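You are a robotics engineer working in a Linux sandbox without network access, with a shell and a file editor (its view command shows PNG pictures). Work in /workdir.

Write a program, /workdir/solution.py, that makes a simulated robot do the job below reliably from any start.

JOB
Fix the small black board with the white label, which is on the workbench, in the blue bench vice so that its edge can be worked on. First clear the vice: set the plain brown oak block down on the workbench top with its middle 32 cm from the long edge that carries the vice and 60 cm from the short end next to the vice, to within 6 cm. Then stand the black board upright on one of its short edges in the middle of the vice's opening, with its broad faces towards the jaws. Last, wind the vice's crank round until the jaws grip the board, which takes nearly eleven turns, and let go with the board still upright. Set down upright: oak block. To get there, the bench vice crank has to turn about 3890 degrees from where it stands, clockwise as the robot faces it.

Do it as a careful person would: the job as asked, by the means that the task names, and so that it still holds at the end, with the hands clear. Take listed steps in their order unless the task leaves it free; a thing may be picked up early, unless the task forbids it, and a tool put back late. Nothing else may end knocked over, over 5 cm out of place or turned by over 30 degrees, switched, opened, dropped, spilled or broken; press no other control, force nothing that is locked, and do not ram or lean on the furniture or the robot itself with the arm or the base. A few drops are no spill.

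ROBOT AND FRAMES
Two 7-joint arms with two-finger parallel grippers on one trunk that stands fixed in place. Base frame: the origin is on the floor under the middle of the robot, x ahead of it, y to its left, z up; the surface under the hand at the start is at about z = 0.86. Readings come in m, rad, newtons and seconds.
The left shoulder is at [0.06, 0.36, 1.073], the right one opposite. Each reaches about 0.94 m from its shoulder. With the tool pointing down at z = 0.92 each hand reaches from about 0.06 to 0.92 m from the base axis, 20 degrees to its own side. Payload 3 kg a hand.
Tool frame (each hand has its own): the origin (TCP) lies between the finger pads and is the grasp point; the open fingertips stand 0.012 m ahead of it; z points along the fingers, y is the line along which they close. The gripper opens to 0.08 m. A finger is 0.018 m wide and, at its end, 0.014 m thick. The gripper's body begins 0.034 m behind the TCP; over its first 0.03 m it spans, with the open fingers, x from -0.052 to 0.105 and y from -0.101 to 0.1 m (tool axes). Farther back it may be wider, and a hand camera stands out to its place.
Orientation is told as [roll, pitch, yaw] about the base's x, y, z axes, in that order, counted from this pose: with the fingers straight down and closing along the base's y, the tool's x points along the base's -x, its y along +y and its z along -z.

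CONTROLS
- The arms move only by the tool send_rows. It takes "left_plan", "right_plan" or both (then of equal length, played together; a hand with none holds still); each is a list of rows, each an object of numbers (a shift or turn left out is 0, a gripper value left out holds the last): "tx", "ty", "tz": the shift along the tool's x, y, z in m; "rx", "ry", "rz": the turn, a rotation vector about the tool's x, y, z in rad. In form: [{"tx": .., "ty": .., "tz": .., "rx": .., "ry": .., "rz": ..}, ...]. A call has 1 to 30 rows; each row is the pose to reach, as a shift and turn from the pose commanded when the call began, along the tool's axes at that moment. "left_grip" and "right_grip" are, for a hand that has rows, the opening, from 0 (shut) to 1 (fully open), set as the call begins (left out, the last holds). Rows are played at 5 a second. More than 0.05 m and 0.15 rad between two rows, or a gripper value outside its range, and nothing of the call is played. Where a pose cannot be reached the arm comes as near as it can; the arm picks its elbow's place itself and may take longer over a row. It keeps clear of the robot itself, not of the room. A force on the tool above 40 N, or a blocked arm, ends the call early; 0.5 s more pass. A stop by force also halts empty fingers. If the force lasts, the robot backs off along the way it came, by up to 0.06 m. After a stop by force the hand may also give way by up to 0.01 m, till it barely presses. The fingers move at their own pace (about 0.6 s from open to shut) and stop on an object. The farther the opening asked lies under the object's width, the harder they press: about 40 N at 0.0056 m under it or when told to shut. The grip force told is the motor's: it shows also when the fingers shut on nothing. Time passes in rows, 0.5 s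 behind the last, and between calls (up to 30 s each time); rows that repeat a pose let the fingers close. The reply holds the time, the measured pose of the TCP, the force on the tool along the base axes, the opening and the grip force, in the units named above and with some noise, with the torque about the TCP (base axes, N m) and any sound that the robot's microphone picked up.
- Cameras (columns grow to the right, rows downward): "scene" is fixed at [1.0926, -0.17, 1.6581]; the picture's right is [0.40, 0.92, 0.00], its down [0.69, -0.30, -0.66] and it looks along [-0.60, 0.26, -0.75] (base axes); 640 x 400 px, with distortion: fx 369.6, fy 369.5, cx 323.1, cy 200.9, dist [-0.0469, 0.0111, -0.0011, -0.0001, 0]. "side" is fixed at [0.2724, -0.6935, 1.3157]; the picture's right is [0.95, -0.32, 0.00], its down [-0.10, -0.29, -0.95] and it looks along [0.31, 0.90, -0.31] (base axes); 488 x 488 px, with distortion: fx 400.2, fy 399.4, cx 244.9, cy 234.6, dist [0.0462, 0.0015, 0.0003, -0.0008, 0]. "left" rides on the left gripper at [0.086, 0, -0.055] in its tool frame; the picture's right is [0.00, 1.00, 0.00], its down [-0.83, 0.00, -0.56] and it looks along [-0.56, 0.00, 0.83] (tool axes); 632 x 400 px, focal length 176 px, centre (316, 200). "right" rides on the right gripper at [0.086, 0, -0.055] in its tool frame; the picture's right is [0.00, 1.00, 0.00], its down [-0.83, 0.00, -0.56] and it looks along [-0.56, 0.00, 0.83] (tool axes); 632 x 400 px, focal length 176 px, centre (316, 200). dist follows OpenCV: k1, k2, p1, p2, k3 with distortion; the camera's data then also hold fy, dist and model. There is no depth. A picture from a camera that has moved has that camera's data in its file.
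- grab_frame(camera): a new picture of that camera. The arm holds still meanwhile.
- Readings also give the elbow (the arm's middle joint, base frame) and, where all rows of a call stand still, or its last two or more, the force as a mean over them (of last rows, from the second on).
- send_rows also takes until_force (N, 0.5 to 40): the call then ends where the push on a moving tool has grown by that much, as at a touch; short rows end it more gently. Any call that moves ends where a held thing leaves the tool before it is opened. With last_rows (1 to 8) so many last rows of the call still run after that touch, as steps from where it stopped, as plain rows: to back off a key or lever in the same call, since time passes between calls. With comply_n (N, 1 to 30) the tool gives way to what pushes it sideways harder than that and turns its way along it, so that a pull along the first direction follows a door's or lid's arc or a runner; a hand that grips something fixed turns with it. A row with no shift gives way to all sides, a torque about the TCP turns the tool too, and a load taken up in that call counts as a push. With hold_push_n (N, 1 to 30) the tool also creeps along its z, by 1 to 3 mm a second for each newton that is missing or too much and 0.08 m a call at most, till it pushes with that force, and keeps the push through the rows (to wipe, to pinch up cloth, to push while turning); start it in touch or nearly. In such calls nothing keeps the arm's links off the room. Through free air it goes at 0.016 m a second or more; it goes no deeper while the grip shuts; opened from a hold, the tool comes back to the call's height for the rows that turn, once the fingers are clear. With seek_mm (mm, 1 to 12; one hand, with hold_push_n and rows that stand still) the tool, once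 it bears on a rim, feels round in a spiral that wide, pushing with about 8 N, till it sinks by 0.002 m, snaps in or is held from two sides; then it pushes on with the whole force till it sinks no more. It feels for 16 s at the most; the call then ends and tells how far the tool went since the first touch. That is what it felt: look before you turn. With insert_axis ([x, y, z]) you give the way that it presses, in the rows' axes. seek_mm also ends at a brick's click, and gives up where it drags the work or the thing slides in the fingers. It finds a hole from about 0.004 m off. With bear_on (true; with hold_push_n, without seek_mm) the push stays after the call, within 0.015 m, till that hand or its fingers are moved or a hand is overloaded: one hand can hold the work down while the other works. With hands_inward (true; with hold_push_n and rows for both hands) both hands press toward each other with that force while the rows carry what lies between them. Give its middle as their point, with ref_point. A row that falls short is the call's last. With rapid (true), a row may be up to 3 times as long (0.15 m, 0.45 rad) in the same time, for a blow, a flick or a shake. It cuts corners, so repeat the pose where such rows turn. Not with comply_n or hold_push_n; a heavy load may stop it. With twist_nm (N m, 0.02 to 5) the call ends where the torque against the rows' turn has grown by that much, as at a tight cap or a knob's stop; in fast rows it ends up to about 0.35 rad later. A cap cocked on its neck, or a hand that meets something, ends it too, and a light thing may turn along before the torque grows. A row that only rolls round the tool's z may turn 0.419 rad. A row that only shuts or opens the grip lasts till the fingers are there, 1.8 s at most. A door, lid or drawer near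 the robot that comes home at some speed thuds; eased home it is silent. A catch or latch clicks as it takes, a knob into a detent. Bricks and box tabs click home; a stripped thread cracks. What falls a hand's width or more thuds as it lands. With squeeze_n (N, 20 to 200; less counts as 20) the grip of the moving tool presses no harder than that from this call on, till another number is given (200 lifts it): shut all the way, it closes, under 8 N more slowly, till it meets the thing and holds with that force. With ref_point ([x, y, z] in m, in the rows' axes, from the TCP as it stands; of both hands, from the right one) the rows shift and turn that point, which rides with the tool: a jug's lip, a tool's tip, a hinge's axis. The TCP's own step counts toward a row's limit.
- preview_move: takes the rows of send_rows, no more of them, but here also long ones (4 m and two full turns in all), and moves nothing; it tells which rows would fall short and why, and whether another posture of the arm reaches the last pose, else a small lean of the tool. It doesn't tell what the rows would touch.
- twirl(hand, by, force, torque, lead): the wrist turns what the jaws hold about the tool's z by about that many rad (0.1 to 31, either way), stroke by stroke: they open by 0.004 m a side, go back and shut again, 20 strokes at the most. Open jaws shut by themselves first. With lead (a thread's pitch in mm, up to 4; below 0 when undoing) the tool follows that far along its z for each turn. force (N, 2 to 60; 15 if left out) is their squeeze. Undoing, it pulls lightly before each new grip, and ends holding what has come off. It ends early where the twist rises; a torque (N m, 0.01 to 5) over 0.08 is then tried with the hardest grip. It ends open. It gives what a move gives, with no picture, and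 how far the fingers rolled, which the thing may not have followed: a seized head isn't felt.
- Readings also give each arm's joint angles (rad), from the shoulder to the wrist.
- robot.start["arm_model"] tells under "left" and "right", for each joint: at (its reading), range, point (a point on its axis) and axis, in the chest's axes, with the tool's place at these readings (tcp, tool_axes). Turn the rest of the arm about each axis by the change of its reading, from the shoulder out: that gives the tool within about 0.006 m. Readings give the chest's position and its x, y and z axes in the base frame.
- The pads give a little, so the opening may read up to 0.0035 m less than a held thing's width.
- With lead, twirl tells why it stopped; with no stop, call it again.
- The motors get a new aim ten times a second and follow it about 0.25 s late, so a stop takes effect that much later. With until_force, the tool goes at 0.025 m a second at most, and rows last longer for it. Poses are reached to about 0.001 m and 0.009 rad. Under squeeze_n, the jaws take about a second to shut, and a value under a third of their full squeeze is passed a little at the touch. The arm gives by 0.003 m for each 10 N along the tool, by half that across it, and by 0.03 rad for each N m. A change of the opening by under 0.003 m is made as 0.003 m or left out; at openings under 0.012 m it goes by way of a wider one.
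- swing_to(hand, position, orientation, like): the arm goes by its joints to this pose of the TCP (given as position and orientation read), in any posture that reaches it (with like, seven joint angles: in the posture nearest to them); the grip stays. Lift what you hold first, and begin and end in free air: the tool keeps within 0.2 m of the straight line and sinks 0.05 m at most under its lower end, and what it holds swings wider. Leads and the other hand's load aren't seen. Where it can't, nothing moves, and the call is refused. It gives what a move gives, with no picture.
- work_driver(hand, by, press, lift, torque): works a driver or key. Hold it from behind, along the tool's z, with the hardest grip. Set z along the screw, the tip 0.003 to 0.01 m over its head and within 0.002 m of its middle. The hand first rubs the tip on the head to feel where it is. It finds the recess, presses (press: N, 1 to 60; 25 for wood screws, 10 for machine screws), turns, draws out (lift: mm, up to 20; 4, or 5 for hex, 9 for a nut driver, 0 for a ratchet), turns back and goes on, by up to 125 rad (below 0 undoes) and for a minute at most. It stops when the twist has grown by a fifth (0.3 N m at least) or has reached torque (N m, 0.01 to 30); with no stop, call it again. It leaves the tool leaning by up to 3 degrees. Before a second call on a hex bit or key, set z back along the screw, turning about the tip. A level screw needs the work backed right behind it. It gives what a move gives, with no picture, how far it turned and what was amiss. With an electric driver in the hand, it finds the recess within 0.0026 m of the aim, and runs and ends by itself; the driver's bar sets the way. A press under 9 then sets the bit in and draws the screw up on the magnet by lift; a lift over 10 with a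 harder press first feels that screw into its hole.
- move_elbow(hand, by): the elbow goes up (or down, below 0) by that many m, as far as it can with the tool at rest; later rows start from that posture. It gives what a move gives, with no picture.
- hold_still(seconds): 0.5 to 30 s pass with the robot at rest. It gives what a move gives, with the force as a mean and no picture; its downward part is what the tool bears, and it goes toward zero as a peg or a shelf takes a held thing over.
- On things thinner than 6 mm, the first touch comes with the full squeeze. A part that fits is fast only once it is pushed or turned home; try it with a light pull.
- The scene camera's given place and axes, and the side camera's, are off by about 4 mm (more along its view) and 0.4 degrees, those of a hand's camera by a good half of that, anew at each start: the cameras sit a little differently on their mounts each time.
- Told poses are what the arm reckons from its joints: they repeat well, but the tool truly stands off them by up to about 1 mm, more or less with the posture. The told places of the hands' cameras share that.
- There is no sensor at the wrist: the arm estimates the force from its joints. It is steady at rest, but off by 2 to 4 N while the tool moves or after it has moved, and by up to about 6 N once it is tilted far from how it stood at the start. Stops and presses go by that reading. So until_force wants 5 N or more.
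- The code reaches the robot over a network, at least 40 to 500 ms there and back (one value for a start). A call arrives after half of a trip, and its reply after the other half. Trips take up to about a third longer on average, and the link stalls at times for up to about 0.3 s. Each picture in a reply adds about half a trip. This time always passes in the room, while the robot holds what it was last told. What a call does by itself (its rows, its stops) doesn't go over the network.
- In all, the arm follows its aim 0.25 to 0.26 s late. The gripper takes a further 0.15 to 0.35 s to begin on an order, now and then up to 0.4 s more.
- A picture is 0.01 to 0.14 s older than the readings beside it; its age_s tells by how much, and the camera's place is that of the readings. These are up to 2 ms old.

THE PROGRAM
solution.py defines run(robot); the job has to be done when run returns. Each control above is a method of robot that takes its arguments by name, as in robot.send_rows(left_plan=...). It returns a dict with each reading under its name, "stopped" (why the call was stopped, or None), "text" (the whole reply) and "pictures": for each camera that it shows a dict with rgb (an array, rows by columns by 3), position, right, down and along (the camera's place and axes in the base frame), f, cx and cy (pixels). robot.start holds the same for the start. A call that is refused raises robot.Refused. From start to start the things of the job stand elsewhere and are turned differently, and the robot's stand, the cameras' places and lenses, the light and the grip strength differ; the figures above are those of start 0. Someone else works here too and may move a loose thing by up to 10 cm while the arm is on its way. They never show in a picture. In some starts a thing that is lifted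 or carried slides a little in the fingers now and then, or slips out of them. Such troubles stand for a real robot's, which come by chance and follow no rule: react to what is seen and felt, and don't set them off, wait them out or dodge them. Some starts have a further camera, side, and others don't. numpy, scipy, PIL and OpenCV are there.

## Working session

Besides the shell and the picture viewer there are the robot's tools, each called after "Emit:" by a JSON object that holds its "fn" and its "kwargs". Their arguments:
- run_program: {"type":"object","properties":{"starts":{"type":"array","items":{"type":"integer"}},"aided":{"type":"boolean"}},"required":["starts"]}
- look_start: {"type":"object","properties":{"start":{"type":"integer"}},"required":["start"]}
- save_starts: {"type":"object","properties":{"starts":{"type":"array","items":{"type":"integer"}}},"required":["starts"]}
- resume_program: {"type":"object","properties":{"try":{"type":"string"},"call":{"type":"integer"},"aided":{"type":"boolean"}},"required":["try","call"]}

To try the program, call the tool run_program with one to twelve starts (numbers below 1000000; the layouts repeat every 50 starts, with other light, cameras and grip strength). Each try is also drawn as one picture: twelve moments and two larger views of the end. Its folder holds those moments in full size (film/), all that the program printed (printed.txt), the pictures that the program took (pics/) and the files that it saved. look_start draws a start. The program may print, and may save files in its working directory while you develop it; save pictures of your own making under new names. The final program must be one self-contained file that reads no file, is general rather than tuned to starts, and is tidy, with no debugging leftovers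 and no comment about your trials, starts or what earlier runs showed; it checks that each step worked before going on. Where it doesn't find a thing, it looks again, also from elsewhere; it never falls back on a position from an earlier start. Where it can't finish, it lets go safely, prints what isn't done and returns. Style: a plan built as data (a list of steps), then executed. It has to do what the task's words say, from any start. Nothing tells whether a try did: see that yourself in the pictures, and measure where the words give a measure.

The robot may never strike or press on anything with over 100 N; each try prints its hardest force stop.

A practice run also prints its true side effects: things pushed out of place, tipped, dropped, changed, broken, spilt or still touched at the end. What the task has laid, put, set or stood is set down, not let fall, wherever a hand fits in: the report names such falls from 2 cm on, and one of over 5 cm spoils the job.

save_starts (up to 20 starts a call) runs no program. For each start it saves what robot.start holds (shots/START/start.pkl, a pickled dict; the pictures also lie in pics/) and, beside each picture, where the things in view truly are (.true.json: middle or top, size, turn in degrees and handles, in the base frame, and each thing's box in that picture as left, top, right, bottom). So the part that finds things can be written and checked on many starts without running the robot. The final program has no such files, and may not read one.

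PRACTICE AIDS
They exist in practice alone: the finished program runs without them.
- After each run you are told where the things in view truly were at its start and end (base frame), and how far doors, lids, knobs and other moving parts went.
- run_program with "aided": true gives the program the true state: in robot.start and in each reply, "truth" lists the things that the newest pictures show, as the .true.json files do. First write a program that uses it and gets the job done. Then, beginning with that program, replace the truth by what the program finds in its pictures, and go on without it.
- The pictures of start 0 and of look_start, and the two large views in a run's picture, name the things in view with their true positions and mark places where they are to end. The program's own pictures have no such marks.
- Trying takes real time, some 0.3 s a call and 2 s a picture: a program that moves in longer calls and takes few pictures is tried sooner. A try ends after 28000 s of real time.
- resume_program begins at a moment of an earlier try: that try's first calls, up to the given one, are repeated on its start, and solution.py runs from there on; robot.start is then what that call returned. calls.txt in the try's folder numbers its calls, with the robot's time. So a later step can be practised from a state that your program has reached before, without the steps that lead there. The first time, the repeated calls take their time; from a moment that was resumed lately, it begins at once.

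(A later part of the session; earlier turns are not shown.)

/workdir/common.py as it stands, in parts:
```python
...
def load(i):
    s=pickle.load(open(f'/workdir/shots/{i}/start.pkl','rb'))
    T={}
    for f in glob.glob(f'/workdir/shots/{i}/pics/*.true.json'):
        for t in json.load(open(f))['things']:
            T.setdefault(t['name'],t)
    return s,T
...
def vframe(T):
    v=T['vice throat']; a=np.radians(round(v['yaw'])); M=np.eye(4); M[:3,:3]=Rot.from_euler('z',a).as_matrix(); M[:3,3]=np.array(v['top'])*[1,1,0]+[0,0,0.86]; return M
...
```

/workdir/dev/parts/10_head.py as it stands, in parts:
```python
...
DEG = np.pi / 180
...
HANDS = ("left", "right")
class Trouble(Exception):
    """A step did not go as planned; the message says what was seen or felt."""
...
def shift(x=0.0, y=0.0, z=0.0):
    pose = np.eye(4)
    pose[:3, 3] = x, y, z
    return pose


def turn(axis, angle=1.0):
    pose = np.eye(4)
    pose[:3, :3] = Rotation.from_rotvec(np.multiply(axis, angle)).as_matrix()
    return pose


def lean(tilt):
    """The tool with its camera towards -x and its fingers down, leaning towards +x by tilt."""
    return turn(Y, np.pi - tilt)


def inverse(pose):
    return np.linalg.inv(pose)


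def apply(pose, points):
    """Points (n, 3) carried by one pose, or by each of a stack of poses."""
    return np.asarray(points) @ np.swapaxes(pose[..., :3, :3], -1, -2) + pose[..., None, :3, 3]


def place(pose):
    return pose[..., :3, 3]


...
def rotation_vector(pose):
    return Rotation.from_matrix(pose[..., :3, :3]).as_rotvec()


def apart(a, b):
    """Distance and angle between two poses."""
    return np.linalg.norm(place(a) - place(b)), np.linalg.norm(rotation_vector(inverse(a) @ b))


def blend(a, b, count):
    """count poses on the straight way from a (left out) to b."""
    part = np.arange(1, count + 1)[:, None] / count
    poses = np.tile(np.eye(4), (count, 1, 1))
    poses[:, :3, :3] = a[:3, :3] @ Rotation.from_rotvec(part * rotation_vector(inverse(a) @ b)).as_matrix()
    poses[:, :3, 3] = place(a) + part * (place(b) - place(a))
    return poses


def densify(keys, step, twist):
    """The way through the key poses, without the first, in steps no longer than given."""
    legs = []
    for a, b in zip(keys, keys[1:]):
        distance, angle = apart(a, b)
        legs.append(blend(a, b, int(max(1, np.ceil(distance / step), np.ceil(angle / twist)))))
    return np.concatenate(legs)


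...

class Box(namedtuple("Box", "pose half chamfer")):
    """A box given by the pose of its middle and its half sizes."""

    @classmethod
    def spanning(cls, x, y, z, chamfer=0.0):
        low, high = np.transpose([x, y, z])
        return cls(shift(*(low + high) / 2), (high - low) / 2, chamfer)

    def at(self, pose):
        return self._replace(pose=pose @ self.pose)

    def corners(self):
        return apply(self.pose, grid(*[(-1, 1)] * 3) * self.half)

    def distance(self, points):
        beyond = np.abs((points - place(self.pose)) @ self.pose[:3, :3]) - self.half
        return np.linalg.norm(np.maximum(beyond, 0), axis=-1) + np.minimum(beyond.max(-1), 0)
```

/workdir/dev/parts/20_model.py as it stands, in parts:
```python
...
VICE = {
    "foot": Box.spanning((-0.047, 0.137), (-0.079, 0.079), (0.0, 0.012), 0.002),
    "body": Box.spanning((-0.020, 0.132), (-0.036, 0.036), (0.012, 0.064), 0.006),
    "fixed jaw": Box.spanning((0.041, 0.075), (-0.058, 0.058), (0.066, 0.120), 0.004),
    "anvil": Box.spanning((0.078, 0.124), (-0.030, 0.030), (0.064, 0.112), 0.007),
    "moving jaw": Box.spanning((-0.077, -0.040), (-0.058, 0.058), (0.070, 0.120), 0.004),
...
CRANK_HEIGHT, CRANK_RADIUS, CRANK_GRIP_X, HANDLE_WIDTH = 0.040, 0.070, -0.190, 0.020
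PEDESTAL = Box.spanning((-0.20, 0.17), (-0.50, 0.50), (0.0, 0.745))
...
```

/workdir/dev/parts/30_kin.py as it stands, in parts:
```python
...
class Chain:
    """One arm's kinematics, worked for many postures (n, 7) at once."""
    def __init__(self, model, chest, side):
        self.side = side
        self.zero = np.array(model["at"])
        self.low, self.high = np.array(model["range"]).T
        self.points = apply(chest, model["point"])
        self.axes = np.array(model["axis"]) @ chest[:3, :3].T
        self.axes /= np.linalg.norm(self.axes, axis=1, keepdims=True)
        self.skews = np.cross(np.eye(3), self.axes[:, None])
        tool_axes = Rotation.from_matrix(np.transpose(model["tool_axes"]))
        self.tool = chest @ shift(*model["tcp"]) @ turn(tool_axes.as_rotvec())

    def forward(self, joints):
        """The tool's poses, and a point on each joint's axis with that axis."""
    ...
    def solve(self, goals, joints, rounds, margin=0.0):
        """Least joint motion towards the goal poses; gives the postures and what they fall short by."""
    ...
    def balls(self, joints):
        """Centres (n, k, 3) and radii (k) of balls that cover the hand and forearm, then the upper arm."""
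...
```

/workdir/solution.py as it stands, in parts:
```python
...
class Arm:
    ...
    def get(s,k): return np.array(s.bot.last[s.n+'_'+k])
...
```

View /workdir/v/a.png

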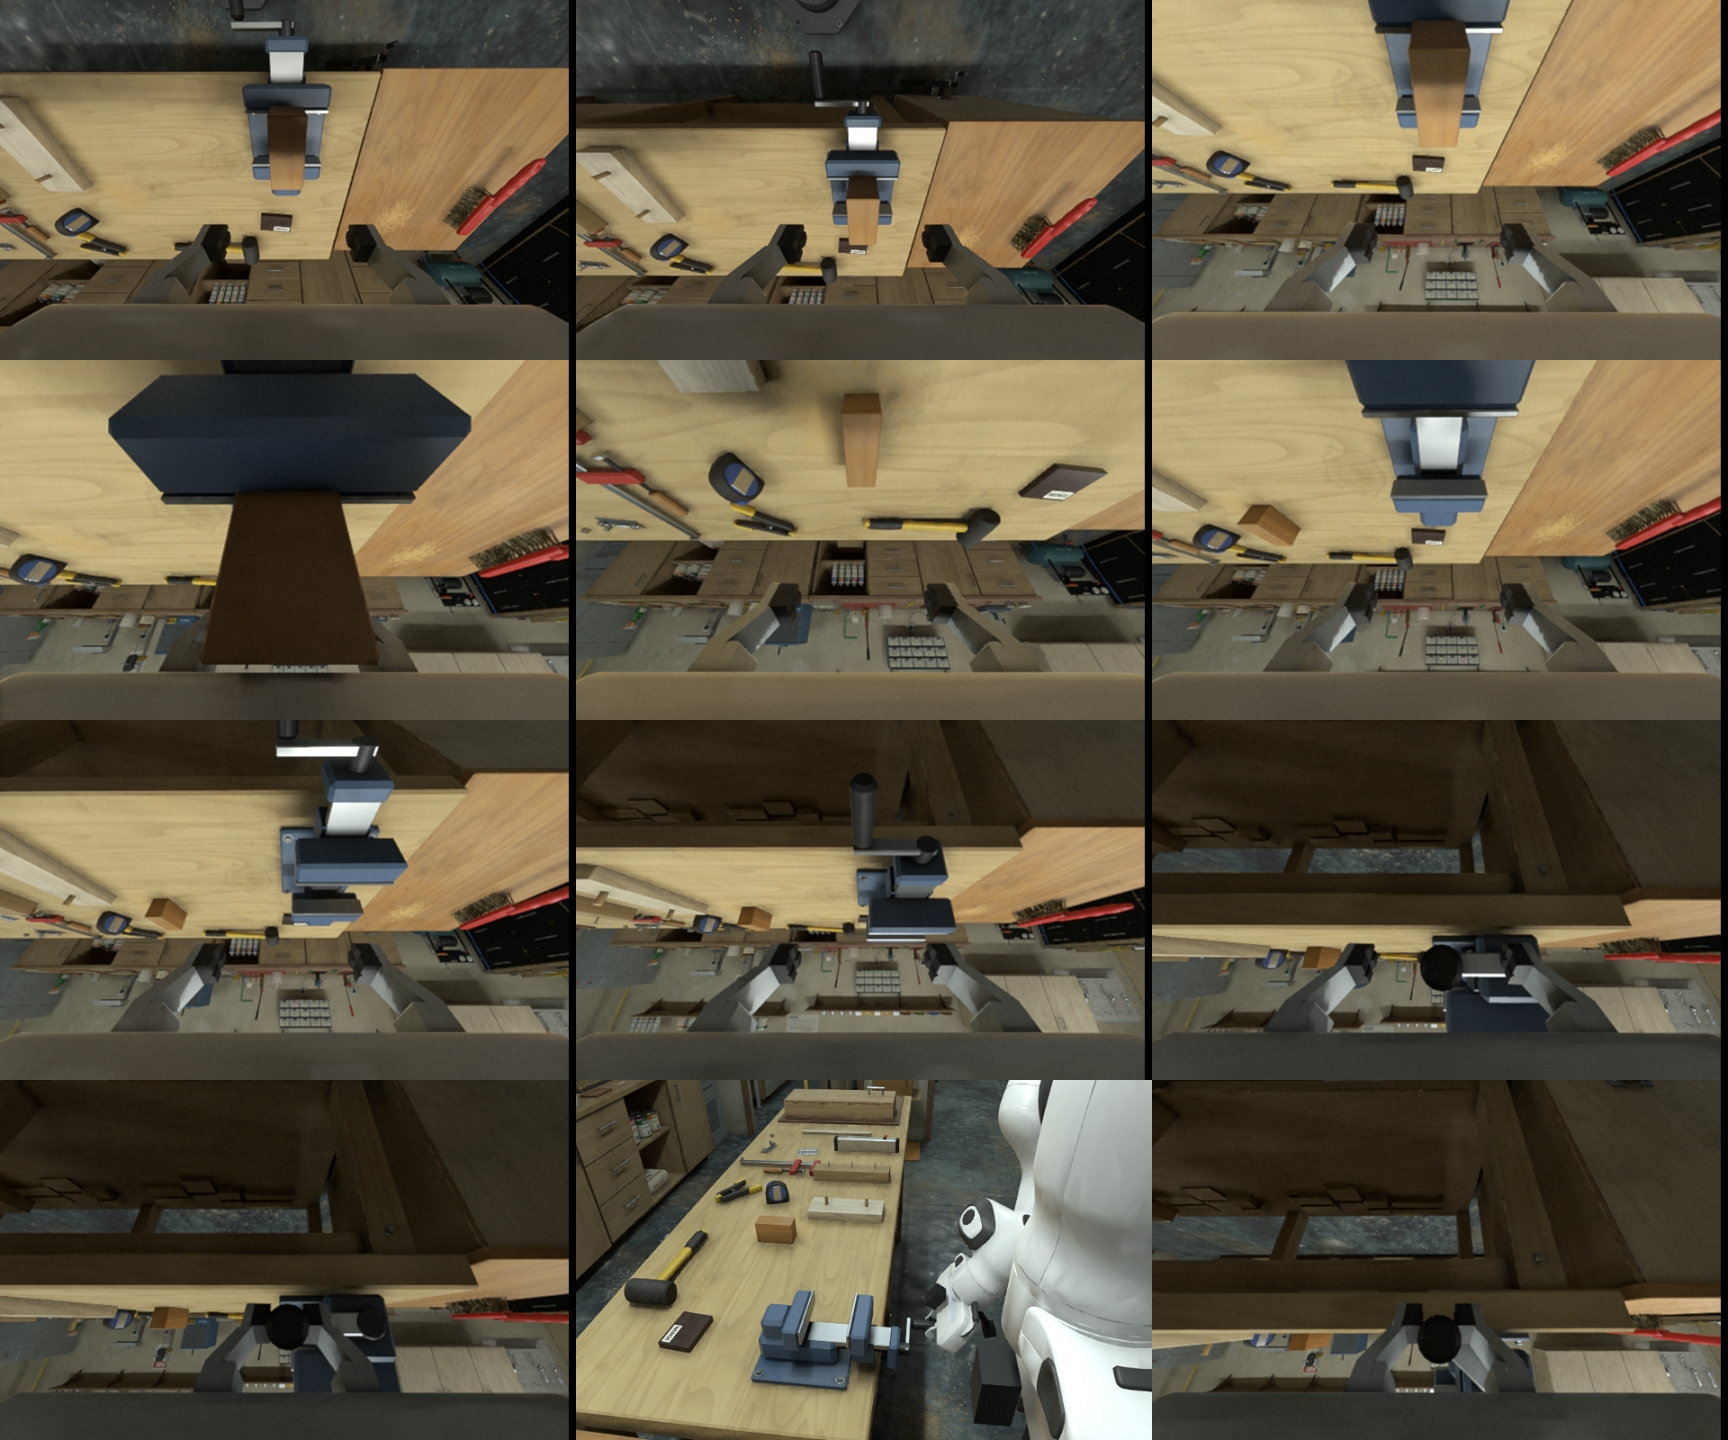

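```bash
cd /workdir; cat > dev/parts/40_robot.py <<'EOF'


# ---------------------------------------------------------------- the arms

class Arm:
    """One arm's readings and motions. Both arms share one dict of the newest readings."""

    def __init__(self, robot, readings, name):
        self.robot, self.readings, self.name = robot, readings, name
        chest_axes = Rotation.from_matrix(np.transpose(readings["chest axes"]))
        chest = shift(*readings["chest position"]) @ turn(chest_axes.as_rotvec())
        self.chain = Chain(readings["arm_model"][name], chest, 1 if name == "left" else -1)
        self.aim = self.pose

    def read(self, key):
        return np.array(self.readings[f"{self.name}_{key}"])

    @property
    def pose(self):
        orientation = Rotation.from_euler("xyz", self.read("orientation"))
        return shift(*self.read("position")) @ turn(orientation.as_rotvec()) @ lean(0)

    @property
    def joints(self):
        return self.read("joint angles")

    @property
    def opening(self):
        return float(self.read("grip_width"))

    def call(self, control, **arguments):
        reply = getattr(self.robot, control)(**arguments)
        self.readings.update(reply)
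        return reply

    def play(self, poses, opening=None, **options):
        """Pass through the poses, one a row. Gives the reason for an early stop, else None."""
        if opening is not None:
            options[f"{self.name}_grip"] = opening / FULL_OPENING
        for first in range(0, len(poses), ROWS_PER_CALL):
            part = np.array(poses[first:first + ROWS_PER_CALL])
            steps = inverse(self.aim) @ part
            rows = [dict(zip(("tx", "ty", "tz", "rx", "ry", "rz"), row))
                    for row in np.hstack([place(steps), rotation_vector(steps)]).tolist()]
            stopped = self.call("send_rows", **{f"{self.name}_plan": rows}, **options)["stopped"]
            self.aim = self.pose if stopped else part[-1]
            if stopped:
                return stopped
        return None

    def move(self, *keys, step=0.03, **options):
        """Go in straight lines through the key poses, and insist on arriving."""
        stopped = self.play(densify([self.aim, *keys], step, ROW_TURN), **options)
        if not stopped and apart(self.pose, self.aim)[0] > 0.0015:
            self.aim = self.pose
            stopped = self.play(densify([self.aim, keys[-1]], step, ROW_TURN))
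        distance, angle = apart(self.pose, keys[-1])
        if stopped or distance > 0.005 or angle > 0.05:
            self.aim = self.pose
            raise Trouble(f"the {self.name} arm ended {distance * 1000:.0f} mm short ({stopped or 'no stop'})")

    def touch(self, goal, force=TOUCH_FORCE):
        """Creep towards the goal pose; tells whether the tool met something on the way."""
        return self.play(densify([self.aim, goal], 0.003, ROW_TURN), until_force=force) is not None

    def grip(self, opening, **options):
        self.play([self.aim] * 4, opening, **options)

    def swing(self, posture, goal):
        orientation = Rotation.from_matrix((goal @ lean(0))[:3, :3]).as_euler("xyz")
        try:
            stopped = self.call("swing_to", hand=self.name, position=place(goal).tolist(),
                                orientation=orientation.tolist(), like=posture.tolist())["stopped"]
        except self.robot.Refused as refusal:
            stopped = str(refusal)
        self.aim = self.pose
        if stopped:
            raise Trouble(f"the {self.name} arm could not swing over ({stopped})")
EOF
cat >> dev/parts/20_model.py <<'EOF'
FULL_OPENING, ROWS_PER_CALL, ROW_TURN, TOUCH_FORCE = 0.08, 20, 0.13, 6.0
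EOF
cat > dev/e4.py <<'EOF'
np.set_printoptions(precision=3,suppress=True,linewidth=170)
def run(robot):
    rd=dict(robot.start); L,R=[Arm(robot,rd,h) for h in HANDS]
    def sw(a,q):
        q=np.array(q,float); t=rd['clock']; g=a.chain.forward(q[None])[0][0]
        try: a.swing(q,g)
        except Trouble as e: print('TROUBLE',e)
        print(a.name,'swing',q,'->',a.joints,'dq',a.joints-q,'err',np.array(apart(a.pose,g)),'t',round(rd['clock']-t,1),place(a.pose)); print('   ',rd['text'][:300].replace('\n',' | '))
    sw(R,[-1.0,-0.3,0,2.1,0,1.3,0])
    sw(L,[-1.0,-0.3,0,2.1,0,1.3,0])
    sw(L,[-1.0,-0.3,0,2.1,0,1.3,-3])
    sw(L,[0.3,0.2,-0.9,2.1,0.5,1.0,1.5])
    sw(L,[-0.8,0.4,0.9,1.9,-0.5,1.0,-1.5])
    q=L.joints; g=L.pose
    q2,e=L.chain.solve(g[None],(q+[1.0,0,-1.2,0,0.6,0,0])[None],30); print(q2,e)
    sw(L,q2[0])
    r=L.call('preview_move',left_plan=[dict(tx=-0.6)]); print(r['text']); print([k for k in r])
    L.play(densify([L.aim,shift(0.55,0,0)@L.aim],0.04,0.1)); print(rd['text']); print(place(L.pose),place(L.aim))
    L.aim=L.pose; L.play(densify([L.aim,shift(-0.1,0,0)@L.aim],0.04,0.1)); print(rd['text']); print(place(L.pose),place(L.aim))
EOF
cat dev/parts/{10,20,30,40}_*.py dev/e4.py > solution.py
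```

```text
(no output)
```

Emit:
{"fn": "run_program", "kwargs": {"starts": [2], "aided": true}}

```text
start 2: the program ran to its end; ended at 28 s after 9 calls; force stops 0; side effects: none; picture: runs/006_start2/film.png
truly, at the start (base frame, m): oak block for the vice middle [0.59, 0.22, 1.01], turned 0.0 degrees; assembly bench middle [0.82, -0.65, 0.43], turned 0.0 degrees; finish sample middle [0.906, 0.189, 0.868], turned 84.0 degrees; vice throat top [0.59, 0.22, 0.93], turned 0.0 degrees; bench vice crank middle [0.428, 0.176, 0.9], turned to 0.0 degrees (shut 0.0, open 4680.0); bench vice moving jaw middle [0.529, 0.22, 0.939], slid to 0.0 (shut 0.0, open 0.078); drawer side with dowels first dowel middle [0.59, -0.36, 0.901], slid to 0.0 (shut 0.0, open 0.016)
truly, at the end (base frame, m): oak block for the vice middle [0.59, 0.22, 1.01], turned 0.0 degrees; assembly bench middle [0.82, -0.65, 0.43], turned 0.0 degrees; finish sample middle [0.906, 0.189, 0.868], turned 84.0 degrees; vice throat top [0.59, 0.22, 0.93], turned 0.0 degrees; bench vice crank middle [0.428, 0.176, 0.9], turned to 0.0 degrees (shut 0.0, open 4680.0); bench vice moving jaw middle [0.529, 0.22, 0.939], slid to 0.0 (shut 0.0, open 0.078); digital level switch middle [0.575, -0.88, 0.92], turned to -0.0 degrees (shut 0.0, open 50.0); batten with started nails first nail middle [0.59, -0.615, 0.913], slid to 0.0 (shut 0.0, open 0.02); rubber mallet middle [1.03, -0.035, 0.889], turned 90.0 degrees
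truly, parts that move: bench vice crank turns from 0 (shut) to 4680 (open) degrees: 0 at the start, 0 to 0 on the way, 0 at the end; bench vice moving jaw slides from 0 (shut) to 78 (open) mm: 0 at the start, 0 to 0 on the way, 0 at the end; drawer side with dowels first dowel slides from 0 (shut) to 16 (open) mm: 0 at the start, 0 to 0 on the way, 0 at the end; batten with started nails first nail slides from 0 (shut) to 20 (open) mm: 0 at the start, 0 to 0 on the way, 0 at the end; digital level switch turns from 0 (shut) to 50 (open) degrees: -0 at the start, -0 to -0 on the way, -0 at the end
0.224, 0.4
[[ 0.29   0.268 -0.291  1.926 -0.038  0.908 -1.797]] [0.]
left swing [ 0.29   0.268 -0.291  1.926 -0.038  0.908 -1.797] -> [ 0.278  0.267 -0.278  1.925 -0.044  0.911 -1.792] dq [-0.012 -0.001  0.013 -0.001 -0.006  0.003  0.005] err [0.    0.003] t 2.6 [0.68  0.364 1.003]
    clock: 24.4 | left_position: [0.6802, 0.3638, 1.0029] | left_orientation: [0.021, 0.115, -1.827] | left_force: [-0.6, 0.4, -1.7] | left_ft_torque: [-0.02, -0.1, 0.11] | left_grip_width: 0.0799 | left_grip_force: 0.1 | left_joint angles: [0.278, 0.267, -0.278, 1.925, -0.044, 0.911, -1.792] | left_elbow: [0.2199, 0.3
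every row is in reach
['stopped', 'text', 'every row is in reach', 'truth', 'pictures']
clock: 26.4
left_position: [0.8651, 0.3636, 1.002]
left_orientation: [0.021, 0.115, -1.827]
left_force: [-1.6, 2.1, 0.1]
left_ft_torque: [-0.31, -0.24, 0.14]
left_grip_width: 0.0799
left_grip_force: 0.0
left_joint angles: [0.082, 1.105, -0.192, 0.529, 0.066, 1.466, -1.836]
left_elbow: [0.379, 0.3499, 1.1429]
left hand out of reach, approached as far as the arm can: row 5 (row 5: the arm is stretched; short by 0.011 m and 0.0 rad)
right_position: [0.3164, -0.7596, 1.1893]
right_orientation: [-0.004, -0.044, -1.002]
right_force: [-1.2, 0.1, 0.4]
right_ft_torque: [0.06, -0.21, 0.08]
right_grip_width: 0.0799
right_grip_force: 0.0
right_joint angles: [-0.963, -0.302, -0.031, 2.103, -0.014, 1.297, 0.012]
right_elbow: [0.049, -0.349, 1.3991]
left joints allow a turn about the tool's z of: [1.745, -4.014]
chest position: [0.0001, 0.0, 1.0731]
chest axes: [[1.0, 0.0, -0.0002], [0.0, 1.0, -0.0001], [0.0002, 0.0001, 1.0]]
[0.865 0.364 1.002] [1.23  0.364 1.003]
clock: 27.9
left_position: [0.7649, 0.3634, 1.0032]
left_orientation: [0.025, 0.117, -1.829]
left_force: [-0.9, 0.4, -0.7]
left_ft_torque: [0.1, -0.19, -0.03]
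left_grip_width: 0.0799
left_grip_force: 0.0
left_joint angles: [0.197, 0.522, -0.22, 1.536, 0.002, 1.04, -1.822]
left_elbow: [0.2869, 0.333, 1.307]
right_position: [0.3166, -0.7596, 1.1892]
right_orientation: [-0.004, -0.044, -1.002]
right_force: [-0.4, -0.1, -0.3]
right_ft_torque: [0.14, -0.09, 0.0]
right_grip_width: 0.0799
right_grip_force: 0.0
right_joint angles: [-0.963, -0.302, -0.031, 2.101, -0.014, 1.297, 0.012]
right_elbow: [0.049, -0.349, 1.3991]
left joints allow a turn about the tool's z of: [1.92, -4.189]
chest position: [0.0001, -0.0001, 1.0731]
chest axes: [[1.0, 0.0001, -0.0002], [-0.0001, 1.0, 0.0], [0.0002, 0.0, 1.0]]
[0.765 0.363 1.003] [0.765 0.364 1.002]
```

```bash
cd /workdir; cut -c1-260 runs/006_start2/printed.txt | grep -v "^    clock" | head -12
```

```text
right swing [-1.  -0.3  0.   2.1  0.   1.3  0. ] -> [-0.963 -0.302 -0.031  2.1   -0.012  1.299  0.012] dq [ 0.037 -0.002 -0.031  0.    -0.012 -0.001  0.012] err [0.    0.005] t 3.1 [ 0.316 -0.76   1.19 ]
left swing [-1.  -0.3  0.   2.1  0.   1.3  0. ] -> [-0.965 -0.3   -0.033  2.098 -0.007  1.304  0.003] dq [ 0.035  0.    -0.033 -0.002 -0.007  0.004  0.003] err [0.001 0.002] t 2.3 [0.316 0.76  1.19 ]
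left swing [-1.  -0.3  0.   2.1  0.   1.3 -3. ] -> [-0.929 -0.298 -0.065  2.098 -0.017  1.304 -2.986] dq [ 0.071  0.002 -0.065 -0.002 -0.017  0.004  0.014] err [0.    0.003] t 4.8 [0.316 0.76  1.189]
left swing [ 0.3  0.2 -0.9  2.1  0.5  1.   1.5] -> [ 0.25   0.188 -0.848  2.1    0.487  0.997  1.508] dq [-0.05  -0.012  0.052  0.    -0.013 -0.003  0.008] err [0.001 0.004] t 6.8 [0.549 0.628 0.998]
left swing [-0.8  0.4  0.9  1.9 -0.5  1.  -1.5] -> [-0.77   0.382  0.864  1.906 -0.478  0.988 -1.513] dq [ 0.03  -0.018 -0.036  0.006  0.022 -0.012 -0.013] err [0.    0.004] t 4.8 [0.68  0.364 1.003]
[[ 0.29   0.268 -0.291  1.926 -0.038  0.908 -1.797]] [0.]
left swing [ 0.29   0.268 -0.291  1.926 -0.038  0.908 -1.797] -> [ 0.278  0.267 -0.278  1.925 -0.044  0.911 -1.792] dq [-0.012 -0.001  0.013 -0.001 -0.006  0.003  0.005] err [0.    0.003] t 2.6 [0.68  0.364 1.003]
every row is in reach
['stopped', 'text', 'every row is in reach', 'truth', 'pictures']
clock: 26.4
left_position: [0.8651, 0.3636, 1.002]
left_orientation: [0.021, 0.115, -1.827]
```

```bash
cd /workdir; python3 -c "
from common import *
s,T=load(2); print(s['arm_model']['left']['range'])"
cat > dev/parts/50_plan.py <<'EOF'


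# ---------------------------------------------------------------- choosing arm, posture and route

Choice = namedtuple("Choice", "keys detail cost", defaults=(None, 0.0))
Route = namedtuple("Route", "arm posture keys detail score")


def finger_balls(opening):
    return np.array([(0, side * (opening / 2 + out), z, radius) for side in (-1, 1)
                     for out, z, radius in ((0.007, 0.003, 0.010), (0.012, -0.018, 0.012))])


class Planner:
    """Knows what stands in the room, and picks routes that suit the joints and keep clear."""

    def __init__(self, arms):
        self.arms = arms
        self.boxes = {"pedestal": PEDESTAL}

    def other(self, arm):
        return self.arms[arm is self.arms[0]]

    def clearance(self, arm, joints, other_joints, tips, ignore=()):
        """The least gap at each posture. Tips are balls in the tool's frame that may touch the work."""
        centres, radii = arm.chain.balls(joints)
        moving, base = slice(0, -BASE_BALLS), slice(-BASE_BALLS, None)
        other_centres, other_radii = self.other(arm).chain.balls(other_joints[None])
        gaps = [ball_gaps(centres[:, moving], radii[moving], other_centres, other_radii),
                ball_gaps(centres[:, :-INNER_BALLS], radii[:-INNER_BALLS], centres[:, base], radii[base])]
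        tip_centres = apply(arm.chain.forward(joints)[0], tips[:, :3])
        for name, box in self.boxes.items():
            if name not in ignore:
                gaps.append((box.distance(centres[:, moving]) - radii[moving]).min(1))
                if name not in SUPPORTS:
                    gaps.append((box.distance(tip_centres) - tips[:, 3]).min(1))
        return np.min(gaps, 0)

    def best_route(self, choices, tips, ignore=(), arms=None, from_here=False):
        """The best way for an arm to follow the key poses of one of the choices, or None."""
        keys = np.array([choice.keys for choice in choices])
        legs = []
        for starts, ends in zip(keys.swapaxes(0, 1), keys.swapaxes(0, 1)[1:]):
            distance, angle = apart(starts, ends)
            legs.append(blend(starts, ends, int(max(1, distance.max() / 0.04, angle.max() / 0.2) + 0.5)))
        paths = np.concatenate([keys[None, :, 0], *legs])
        best = None
        for arm in arms or self.arms:
            owners, tracks, scores = self.track(arm, paths, from_here)
            scores -= np.array([choice.cost for choice in choices])[owners]
            for index in np.argsort(-scores)[:600]:
                if best and scores[index] <= best.score:
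                    break
                gap = self.clearance(arm, tracks[index], PARKED, tips, ignore).min()
                score = scores[index] - 20 * max(0, AMPLE_GAP - gap)
                if gap > LEAST_GAP and (not best or score > best.score):
                    choice = choices[owners[index]]
                    best = Route(arm, tracks[index, 0], choice.keys, choice.detail, score)
        return best

    @staticmethod
    def track(arm, paths, from_here):
        """Follows paths (steps, n, 4, 4) from several postures; scores those that get through."""
        chain = arm.chain
        seeds = np.tile(arm.joints, (paths.shape[1], 1, 1)) if from_here else chain.seeds(paths[0])
        owners = np.repeat(np.arange(len(seeds)), seeds.shape[1])
        joints, miss = chain.solve(paths[0, owners], seeds.reshape(-1, 7), 25, 0.0 if from_here else 0.2)
        tracks = joints[:, None]
        for goals in paths[1:]:
            owners, tracks = owners[miss < 0.001], tracks[miss < 0.001]
            if not len(owners):
                return owners, tracks, np.zeros(0)
            joints, miss = chain.solve(goals[owners], tracks[:, -1], 3)
            tracks = np.concatenate([tracks, joints[:, None]], 1)
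        margin = np.minimum(tracks - chain.low, chain.high - tracks).min((1, 2))
        stride = np.abs(np.diff(tracks, axis=1)).max((1, 2))
        oddness = np.abs(tracks - HOME)[..., [2, 4]].max(1).sum(1)
        scores = 1.5 * np.minimum(margin, 0.35) - np.maximum(stride, 0.25) - 0.06 * oddness
        scores -= 0.03 * np.abs(tracks[:, 0] - arm.joints).max(1)
        good = (miss < 0.001) & (margin > 0.06) & (stride < 0.6)
        return owners[good], tracks[good], scores[good]

    def way(self, arm, goal):
        """Postures to swing through on the way to the goal posture."""
        start = arm.joints
        spread = np.random.default_rng(0).normal(size=(300, 7)) * np.linspace(0, 0.9, 300)[:, None]
        vias = np.clip((start + goal) / 2 + spread, arm.chain.low + 0.1, arm.chain.high - 0.1)
        lengths = np.linalg.norm(vias - start, axis=1) + np.linalg.norm(vias - goal, axis=1)
        part = np.linspace(0, 1, 15)[:, None]
        tips = finger_balls(FULL_OPENING)
        for via in vias[np.argsort(lengths)]:
            track = np.vstack([start + part * (via - start), via + part * (goal - via)])
            gaps = self.clearance(arm, track, self.other(arm).joints, tips)
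            from_ends = np.minimum(np.abs(track - start).max(1), np.abs(track - goal).max(1))
            if (gaps > np.minimum(min(gaps[0], gaps[-1]) - 0.003 + 0.08 * from_ends, 0.05)).all():
                corners = [start, goal] if np.allclose(via, (start + goal) / 2) else [start, via, goal]
                return [posture for a, b in zip(corners, corners[1:])
                        for posture in np.linspace(a, b, 2 + int(np.abs((b - a)[:6]).max() / 0.9))[1:]]
        raise Trouble(f"no clear way was found for the {arm.name} arm")
EOF
python3 - <<'EOF'
import re
p='/workdir/dev/parts/10_head.py'; s=open(p).read()
s=s.replace('''    """Distance and angle between two poses."""
    return np.linalg.norm(place(a) - place(b)), np.linalg.norm(rotation_vector(inverse(a) @ b))
''','''    """Distance and angle between two poses, or between two stacks of poses."""
    return np.linalg.norm(place(a) - place(b), axis=-1), np.linalg.norm(rotation_vector(inverse(a) @ b), axis=-1)
''')
a=s.index('def blend'); b=s.index('def densify')
s=s[:a]+'''def blend(a, b, count):
    """count poses on the straight way from a (left out) to b."""
    twist = rotation_vector(inverse(a) @ b)
    poses = np.array([a] * count)
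    for pose, part in zip(poses, np.arange(1, count + 1) / count):
        pose[..., :3, :3] = a[..., :3, :3] @ Rotation.from_rotvec(part * twist).as_matrix()
        pose[..., :3, 3] += part * (place(b) - place(a))
    return poses


'''+s[b:]
s=s.replace('''class Box(''','''def ball_gaps(centres, radii, other_centres, other_radii):
    """The least gap between two sets of balls, for each of a stack of such sets."""
    distances = np.linalg.norm(centres[:, :, None] - other_centres[:, None], axis=-1)
    return (distances - radii[:, None] - other_radii).min((1, 2))


class Box(''')
open(p,'w').write(s)
p='/workdir/dev/parts/30_kin.py'; s=open(p).read()
s=s.replace('''        self.low, self.high = np.array(model["range"]).T
''','''        self.low, self.high = np.array(model["range"]).T
        self.low[[3, 5]] = 0.55, 0.0  # the elbow and the wrist never quite straighten
''')
open(p,'w').write(s)
EOF
cat >> dev/parts/20_model.py <<'EOF'
BASE_BALLS, INNER_BALLS = 5, 10
AMPLE_GAP, LEAST_GAP = 0.03, 0.006
SUPPORTS = ("bench", "slide", "body")
HOME = np.array([0.0, -0.3, 0.0, 2.1, 0.0, 1.3, 0.0])
PARKED = np.array([-1.1, -0.3, 0.0, 2.1, 0.0, 1.3, -0.8])
BENCH = Box.spanning((-0.09, 0.55), (-1.92, 1.0), (-0.86, 0.0))
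CRANK_SWEEP = Box.spanning((-0.156, -0.131), (-0.082, 0.082), (-0.042, 0.122))
EOF
cat > dev/off.py <<'EOF'
import sys,time,glob; sys.path.insert(0,'/workdir')
import common as cm
for f in sorted(glob.glob('/workdir/dev/parts/*.py')): exec(compile(open(f).read(),f,'exec'))
np.set_printoptions(precision=2,suppress=True,linewidth=190)
def setup(i):
    s,T=cm.load(i); V=cm.vframe(T); rd=dict(s); arms=[Arm(None,rd,h) for h in HANDS]; P=Planner(arms)
    P.boxes.update({k:b.at(V) for k,b in VICE.items()}); P.boxes['bench']=BENCH.at(V); P.boxes['crank']=CRANK_SWEEP.at(V)
    return s,T,V,P
def report(P,r,tips,ignore=()):
    if r is None: return 'NONE'
    path=np.concatenate([[r.keys[0]],densify(list(r.keys),0.04,0.2)]); q=r.posture[None]; Q=[]
    for g in path: q,_=r.arm.chain.solve(g[None],q,3); Q.append(q[0])
    Q=np.array(Q); c=r.arm.chain
    return '%s %s sc %.2f mar %.2f str %.2f gap %.3f q0 %s q1 %s'%(r.arm.name,r.detail,r.score,np.minimum(Q-c.low,c.high-Q).min(),np.abs(np.diff(Q,axis=0)).max(),P.clearance(r.arm,Q,PARKED,tips,ignore).min(),Q[0],Q[-1])
EOF
cat > dev/t_crank.py <<'EOF'
exec(open('/workdir/dev/off.py').read())
def cpose(V,ph,roll,tilt,flip):
    return V@shift(-0.192,-CRANK_RADIUS*np.cos(ph),CRANK_HEIGHT-CRANK_RADIUS*np.sin(ph))@turn(X,roll)@lean(tilt)@turn(Z,flip)
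seen=set()
for i in range(40):
    s,T,V,P=setup(i); key=tuple(np.round(V[:2,3],2))
    if key in seen: continue
    seen.add(key); print('start',i,key)
    for span in (45,60,90,120):
        t=time.time(); ch=[]
        for tilt,flip,r0 in product((20,30,45,60),(0,180),range(-135,121,15)):
            keys=[]
            for k in range(360//span):
                keys+=[cpose(V,(k*span+a)*DEG,(r0+a)*DEG,tilt*DEG,flip*DEG) for a in (0,span/2,span)]
            ch.append(Choice(keys,(tilt,flip,r0)))
        for a in P.arms:
            r=P.best_route(ch,finger_balls(0.04),arms=[a]); print('  span',span,report(P,r,finger_balls(0.04)),'%.0fs'%(time.time()-t))
EOF
timeout 550 python3 dev/t_crank.py
```

```text
[[-2.86234, 2.86234], [-1.72788, 1.72788], [-2.86234, 2.86234], [0.10472, 3.03687], [-2.86234, 2.86234], [-0.57596, 3.12414], [-3.64774, 2.07694]]
start 0 (np.float64(0.59), np.float64(0.27))
  span 45 left (30, 0, 75) sc -0.40 mar 0.21 str 0.17 gap 0.014 q0 [ 0.96  0.26 -0.02  2.52 -1.11  1.49  1.37] q1 [ 0.97  0.71  0.05  2.31 -1.2   2.1   1.17] 2s
  span 45 right (60, 180, 45) sc -0.45 mar 0.37 str 0.32 gap 0.009 q0 [ 0.98  0.47  0.18  2.1  -2.11  0.9   0.28] q1 [ 1.09  0.55  0.1   2.18 -2.45  1.27  1.26] 3s
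  span 60 left (30, 0, 60) sc -0.50 mar 0.15 str 0.16 gap 0.014 q0 [ 0.89  0.11 -0.02  2.61 -1.13  1.27  1.43] q1 [ 0.96  0.71  0.07  2.31 -1.21  2.11  1.18] 2s
  span 60 right (60, 180, 45) sc -0.33 mar 0.46 str 0.30 gap 0.015 q0 [ 1.34  0.48 -0.2   2.08 -2.05  0.78  0.35] q1 [ 1.41  0.62 -0.19  2.15 -2.36  1.35  1.62] 3s
  span 90 left (30, 0, 30) sc -0.65 mar 0.06 str 0.22 gap 0.014 q0 [ 0.65 -0.15 -0.01  2.8  -1.23  0.76  1.55] q1 [ 0.8   0.72  0.21  2.3  -1.25  2.19  1.21] 2s
  span 90 NONE 2s
  span 120 NONE 1s
  span 120 NONE 2s
start 1 (np.float64(0.59), np.float64(0.22))
  span 45 left (30, 0, 75) sc -0.23 mar 0.31 str 0.17 gap 0.014 q0 [ 1.07  0.34 -0.05  2.39 -1.04  1.53  1.33] q1 [ 1.09  0.75  0.    2.19 -1.16  2.11  1.08] 2s
  span 45 right (60, 180, 45) sc -0.16 mar 0.42 str 0.33 gap 0.023 q0 [ 1.25  0.38 -0.14  2.23 -2.15  0.82  0.42] q1 [ 1.33  0.47 -0.16  2.32 -2.44  1.25  1.4 ] 3s
  span 60 left (30, 0, 60) sc -0.36 mar 0.23 str 0.16 gap 0.014 q0 [ 1.01  0.19 -0.05  2.49 -1.04  1.32  1.4 ] q1 [ 1.09  0.75  0.    2.19 -1.16  2.11  1.08] 2s
  span 60 right (60, 180, 30) sc -0.15 mar 0.41 str 0.31 gap 0.023 q0 [ 1.18  0.38 -0.06  2.2  -1.95  0.8   0.02] q1 [ 1.28  0.47 -0.11  2.32 -2.45  1.26  1.39] 3s
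  span 90 left (30, 0, 30) sc -0.57 mar 0.10 str 0.21 gap 0.014 q0 [ 0.82 -0.06 -0.05  2.69 -1.13  0.82  1.56] q1 [ 0.99  0.76  0.1   2.18 -1.19  2.17  1.11] 2s
  span 90 NONE 3s
  span 120 NONE 1s
  span 120 NONE 2s
start 9 (np.float64(0.57), np.float64(-0.26))
  span 45 left (45, 0, 45) sc -0.03 mar 0.38 str 0.19 gap 0.024 q0 [ 1.22  0.42 -0.06  2.1  -1.69  0.81  1.47] q1 [ 1.4   0.64 -0.07  2.01 -1.76  1.43  1.09] 3s
  span 45 right (45, 0, -105) sc 0.05 mar 0.45 str 0.18 gap 0.024 q0 [ 0.96  0.7  -0.02  2.01 -0.75  2.07  1.08] q1 [ 0.91  0.35 -0.03  2.27 -0.7   1.6   1.6 ] 4s
  span 60 left (45, 0, -120) sc -0.08 mar 0.54 str 0.18 gap 0.024 q0 [ 0.29  0.79  0.49  2.19  2.24  1.53 -1.23] q1 [ 0.64  0.41  0.3   2.19  2.32  0.7  -1.63] 3s
  span 60 right (45, 0, -120) sc 0.05 mar 0.45 str 0.17 gap 0.024 q0 [ 0.95  0.79  0.    1.98 -0.82  2.2   0.9 ] q1 [ 0.89  0.35 -0.01  2.27 -0.7   1.6   1.6 ] 4s
  span 90 left (45, 0, -135) sc -0.09 mar 0.48 str 0.21 gap 0.024 q0 [ 0.33  0.89  0.46  2.16  2.3   1.73 -1.1 ] q1 [ 0.81  0.39  0.19  2.13  2.39  0.48 -1.77] 1s
  span 90 right (45, 0, -135) sc 0.02 mar 0.34 str 0.19 gap 0.024 q0 [ 1.22  0.88 -0.23  2.02 -0.84  2.16  0.59] q1 [ 1.24  0.24 -0.38  2.4  -0.68  1.37  1.73] 2s
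  span 120 left (30, 0, -135) sc -0.34 mar 0.34 str 0.20 gap 0.014 q0 [ 0.92  0.92 -0.14  2.03  2.47  2.17 -0.84] q1 [ 1.84  0.55 -0.77  2.11  1.57  0.34 -0.91] 1s
  span 120 right (60, 180, -135) sc -0.00 mar 0.42 str 0.20 gap 0.023 q0 [ 1.09  0.71 -0.04  2.19 -1.01  2.05 -2.52] q1 [ 1.08  0.09 -0.16  2.61 -1.09  1.22 -0.76] 2s
start 14 (np.float64(0.71), np.float64(-0.12))
  span 45 left (45, 0, -90) sc -0.03 mar 0.74 str 0.19 gap 0.024 q0 [ 0.32  0.57  0.09  2.15  1.92  1.37 -1.18] q1 [ 0.65  0.37 -0.07  2.19  1.91  0.75 -1.53] 2s
  span 45 right (60, 180, -30) sc -0.00 mar 0.54 str 0.27 gap 0.023 q0 [ 0.93  0.59 -0.03  1.84 -0.98  1.46 -1.25] q1 [ 1.04  0.42 -0.19  2.13 -1.27  1.06 -0.39] 4s
  span 60 left (45, 0, -90) sc -0.03 mar 0.50 str 0.18 gap 0.024 q0 [ 0.32  0.57  0.09  2.15  1.92  1.37 -1.18] q1 [ 0.71  0.35 -0.04  2.18  1.97  0.5  -1.71] 2s
  span 60 right (60, 180, -30) sc -0.02 mar 0.52 str 0.24 gap 0.023 q0 [ 0.63  0.62  0.31  1.82 -1.12  1.59 -1.18] q1 [ 0.69  0.39  0.18  2.19 -1.53  1.14 -0.04] 3s
  span 90 left (45, 0, -120) sc -0.05 mar 0.43 str 0.19 gap 0.024 q0 [-0.02  0.8   0.4   2.09  1.9   1.57 -1.  ] q1 [ 0.46  0.36  0.22  2.17  1.96  0.43 -1.75] 1s
  span 90 right (60, 0, 90) sc -0.04 mar 0.42 str 0.23 gap 0.023 q0 [ 1.02  0.5  -0.09  2.28 -1.9   1.4  -1.9 ] q1 [ 1.05  0.97 -0.05  1.77 -1.57  2.1  -0.48] 2s
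  span 120 left (45, 0, -135) sc -0.08 mar 0.37 str 0.18 gap 0.024 q0 [ 0.41  0.82 -0.    2.11  2.24  1.97 -0.76] q1 [ 1.15  0.39 -0.43  2.15  2.11  0.37 -1.86] 1s
  span 120 right (60, 180, 0) sc -0.07 mar 0.36 str 0.24 gap 0.023 q0 [ 0.59  0.48  0.31  2.04 -1.27  1.31 -0.66] q1 [ 0.82  0.66  0.16  2.2  -1.97  1.81  1.72] 1s
start 15 (np.float64(0.61), np.float64(-0.23))
  span 45 left (45, 0, 45) sc -0.05 mar 0.43 str 0.21 gap 0.024 q0 [ 0.78  0.4   0.31  2.17 -1.86  0.87  1.48] q1 [ 0.99  0.61  0.28  2.1  -1.96  1.55  1.1 ] 3s
  span 45 right (45, 0, -90) sc 0.05 mar 0.39 str 0.18 gap 0.024 q0 [ 1.17  0.72 -0.29  1.9  -0.64  1.91  1.1 ] q1 [ 1.2   0.35 -0.34  2.23 -0.65  1.4   1.68] 4s
  span 60 left (45, 0, -120) sc -0.07 mar 0.66 str 0.17 gap 0.024 q0 [ 0.21  0.78  0.47  2.19  2.15  1.54 -1.18] q1 [ 0.56  0.4   0.28  2.21  2.2   0.76 -1.57] 2s
  span 60 right (45, 0, -105) sc 0.04 mar 0.40 str 0.17 gap 0.024 q0 [ 1.19  0.82 -0.29  1.84 -0.7   2.03  0.9 ] q1 [ 1.21  0.35 -0.36  2.23 -0.65  1.4   1.67] 4s
  span 90 left (45, 0, -135) sc -0.08 mar 0.53 str 0.20 gap 0.024 q0 [ 0.22  0.88  0.46  2.16  2.21  1.73 -1.06] q1 [ 0.7   0.37  0.2   2.18  2.26  0.53 -1.71] 1s
  span 90 right (45, 0, -135) sc 0.02 mar 0.42 str 0.20 gap 0.024 q0 [ 1.25  0.97 -0.29  1.85 -0.88  2.18  0.47] q1 [ 1.26  0.36 -0.41  2.23 -0.64  1.39  1.66] 3s
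  span 120 left (60, 180, 45) sc -0.19 mar 0.33 str 0.19 gap 0.021 q0 [ 1.54  0.43 -0.5   2.2  -2.2   0.68 -1.18] q1 [ 1.98  1.07 -0.77  2.19 -2.14  1.51 -2.49] 1s
  span 120 right (60, 180, -135) sc -0.02 mar 0.57 str 0.20 gap 0.023 q0 [ 1.09  0.78 -0.07  2.03 -1.06  2.08 -2.62] q1 [ 1.08  0.19 -0.18  2.46 -1.07  1.22 -0.81] 2s
start 23 (np.float64(0.78), np.float64(-0.05))
  span 45 left (45, 0, -75) sc -0.01 mar 0.62 str 0.20 gap 0.024 q0 [ 0.24  0.56  0.03  2.03  1.71  1.25 -1.21] q1 [ 0.55  0.39 -0.09  2.12  1.75  0.62 -1.62] 2s
  span 45 right (60, 0, 90) sc -0.04 mar 0.37 str 0.24 gap 0.023 q0 [ 1.05  0.68 -0.17  1.93 -1.87  1.29 -2.04] q1 [ 1.1   0.92 -0.17  1.75 -1.83  1.69 -1.31] 3s
  span 60 left (45, 0, -90) sc -0.02 mar 0.63 str 0.18 gap 0.024 q0 [ 0.18  0.65  0.06  2.    1.75  1.44 -1.09] q1 [ 0.56  0.39 -0.09  2.12  1.75  0.63 -1.62] 2s
  span 60 right (60, 180, 15) sc -0.05 mar 0.37 str 0.26 gap 0.023 q0 [ 0.8   0.64  0.06  1.75 -1.29  1.18 -0.53] q1 [ 1.04  0.64 -0.19  1.94 -1.79  1.15  0.81] 2s
  span 90 left (45, 0, -105) sc -0.02 mar 0.38 str 0.21 gap 0.024 q0 [ 0.11  0.73  0.11  1.97  1.8   1.59 -0.97] q1 [ 0.61  0.39 -0.07  2.1   1.85  0.38 -1.84] 1s
  span 90 right (60, 180, 15) sc -0.06 mar 0.37 str 0.29 gap 0.023 q0 [ 0.8   0.64  0.06  1.75 -1.29  1.18 -0.53] q1 [ 1.08  0.75 -0.18  1.9  -1.88  1.42  1.37] 1s
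  span 120 left (45, 0, -135) sc -0.07 mar 0.50 str 0.18 gap 0.024 q0 [ 0.23  0.88 -0.01  1.96  2.11  1.96 -0.65] q1 [ 0.96  0.42 -0.44  2.12  1.89  0.5  -1.78] 1s
  span 120 right (60, 180, 0) sc -0.07 mar 0.38 str 0.25 gap 0.023 q0 [ 0.77  0.7   0.12  1.64 -1.19  1.32 -0.83] q1 [ 1.04  0.82 -0.12  1.84 -1.9   1.59  1.6 ] 1s
```

```bash
cd /workdir; cat > dev/e5.py <<'EOF'
np.set_printoptions(precision=3,suppress=True,linewidth=190)
def cpose(V,ph,roll,tilt,flip):
    return V@shift(-0.192,-CRANK_RADIUS*np.cos(ph),CRANK_HEIGHT-CRANK_RADIUS*np.sin(ph))@turn(X,roll)@lean(tilt)@turn(Z,flip)
def run(robot):
    rd=dict(robot.start); arms=[Arm(robot,rd,h) for h in HANDS]; P=Planner(arms)
    V=shift(0.59,0.22,0.86)
    P.boxes.update({k:b.at(V) for k,b in VICE.items()}); P.boxes['bench']=BENCH.at(V); P.boxes['crank']=CRANK_SWEEP.at(V)
    def go(a,q,goal=None):
        w=P.way(a,q)
        for p in w: a.swing(p,goal if goal is not None and p is w[-1] else a.chain.forward(p[None])[0][0])
        print('swung',a.name,len(w),a.joints-q)
    span=60; ch=[]
    for tilt,flip,r0 in product((30,45,60,75),(0,180),range(-135,121,15)):
        keys=[]
        for k in range(360//span):
            keys+=[cpose(V,(k*span+a)*DEG,(r0+a)*DEG,tilt*DEG,flip*DEG) for a in (0,span/2,span)]
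        ch.append(Choice([keys[0]@shift(0,0,-0.07)]+keys,(tilt,flip,r0)))
    r=P.best_route(ch,finger_balls(0.04)); a=r.arm; print(a.name,r.detail,r.score,r.posture)
    go(P.other(a),PARKED); go(a,r.posture,r.keys[0]); a.move(r.keys[1],opening=0.04,step=0.02)
    tilt,flip,r0=np.radians(r.detail); ph=0; S=span*DEG
    def st(tag):
        t={x['name']:x for x in rd['truth']}; c=t.get('bench vice crank',{}).get('now'); b=t.get('finish sample',{})
        rad=np.array([0,-np.cos(ph),-np.sin(ph)]); tan=np.cross(X,rad); B=np.array([X,rad,tan])
        print(tag,'t %.0f ph %.0f'%(rd['clock'],ph/DEG),c,'F(x,r,t)',B@a.read('force'),'d',1000*B@(place(a.pose)-place(a.aim)),'w',a.opening,a.read('grip_force'),'q',a.joints,b.get('centre'),b.get('tilt'),b.get('yaw'),rd['stopped'])
    while ph<3950*DEG:
        s=S if ph<3779*DEG else 15*DEG
        a.play([a.aim],0.0)
        if ph<400*DEG or ph>3700*DEG: st('shut')
        n=int(np.ceil(s/0.135))
        stop=a.play([cpose(V,ph+s*i/n,r0+s*i/n,tilt,flip) for i in range(1,n+1)]); ph+=s
        if round(ph/DEG)%360==0 or ph>3779*DEG: a.call('grab_frame',camera='scene')
        st('turn')
        a.play([a.aim]*3+[cpose(V,ph,r0+s*i/n,tilt,flip) for i in range(n-1,-1,-1)],0.034)
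        if ph<400*DEG or ph>3700*DEG: st('open')
        if stop: break
    a.move(a.aim@shift(0,0,-0.07)); a.call('grab_frame',camera='scene'); st('end')
EOF
cat dev/parts/{10,20,30,40,50}_*.py dev/e5.py > solution.py
```

```text
(no output)
```

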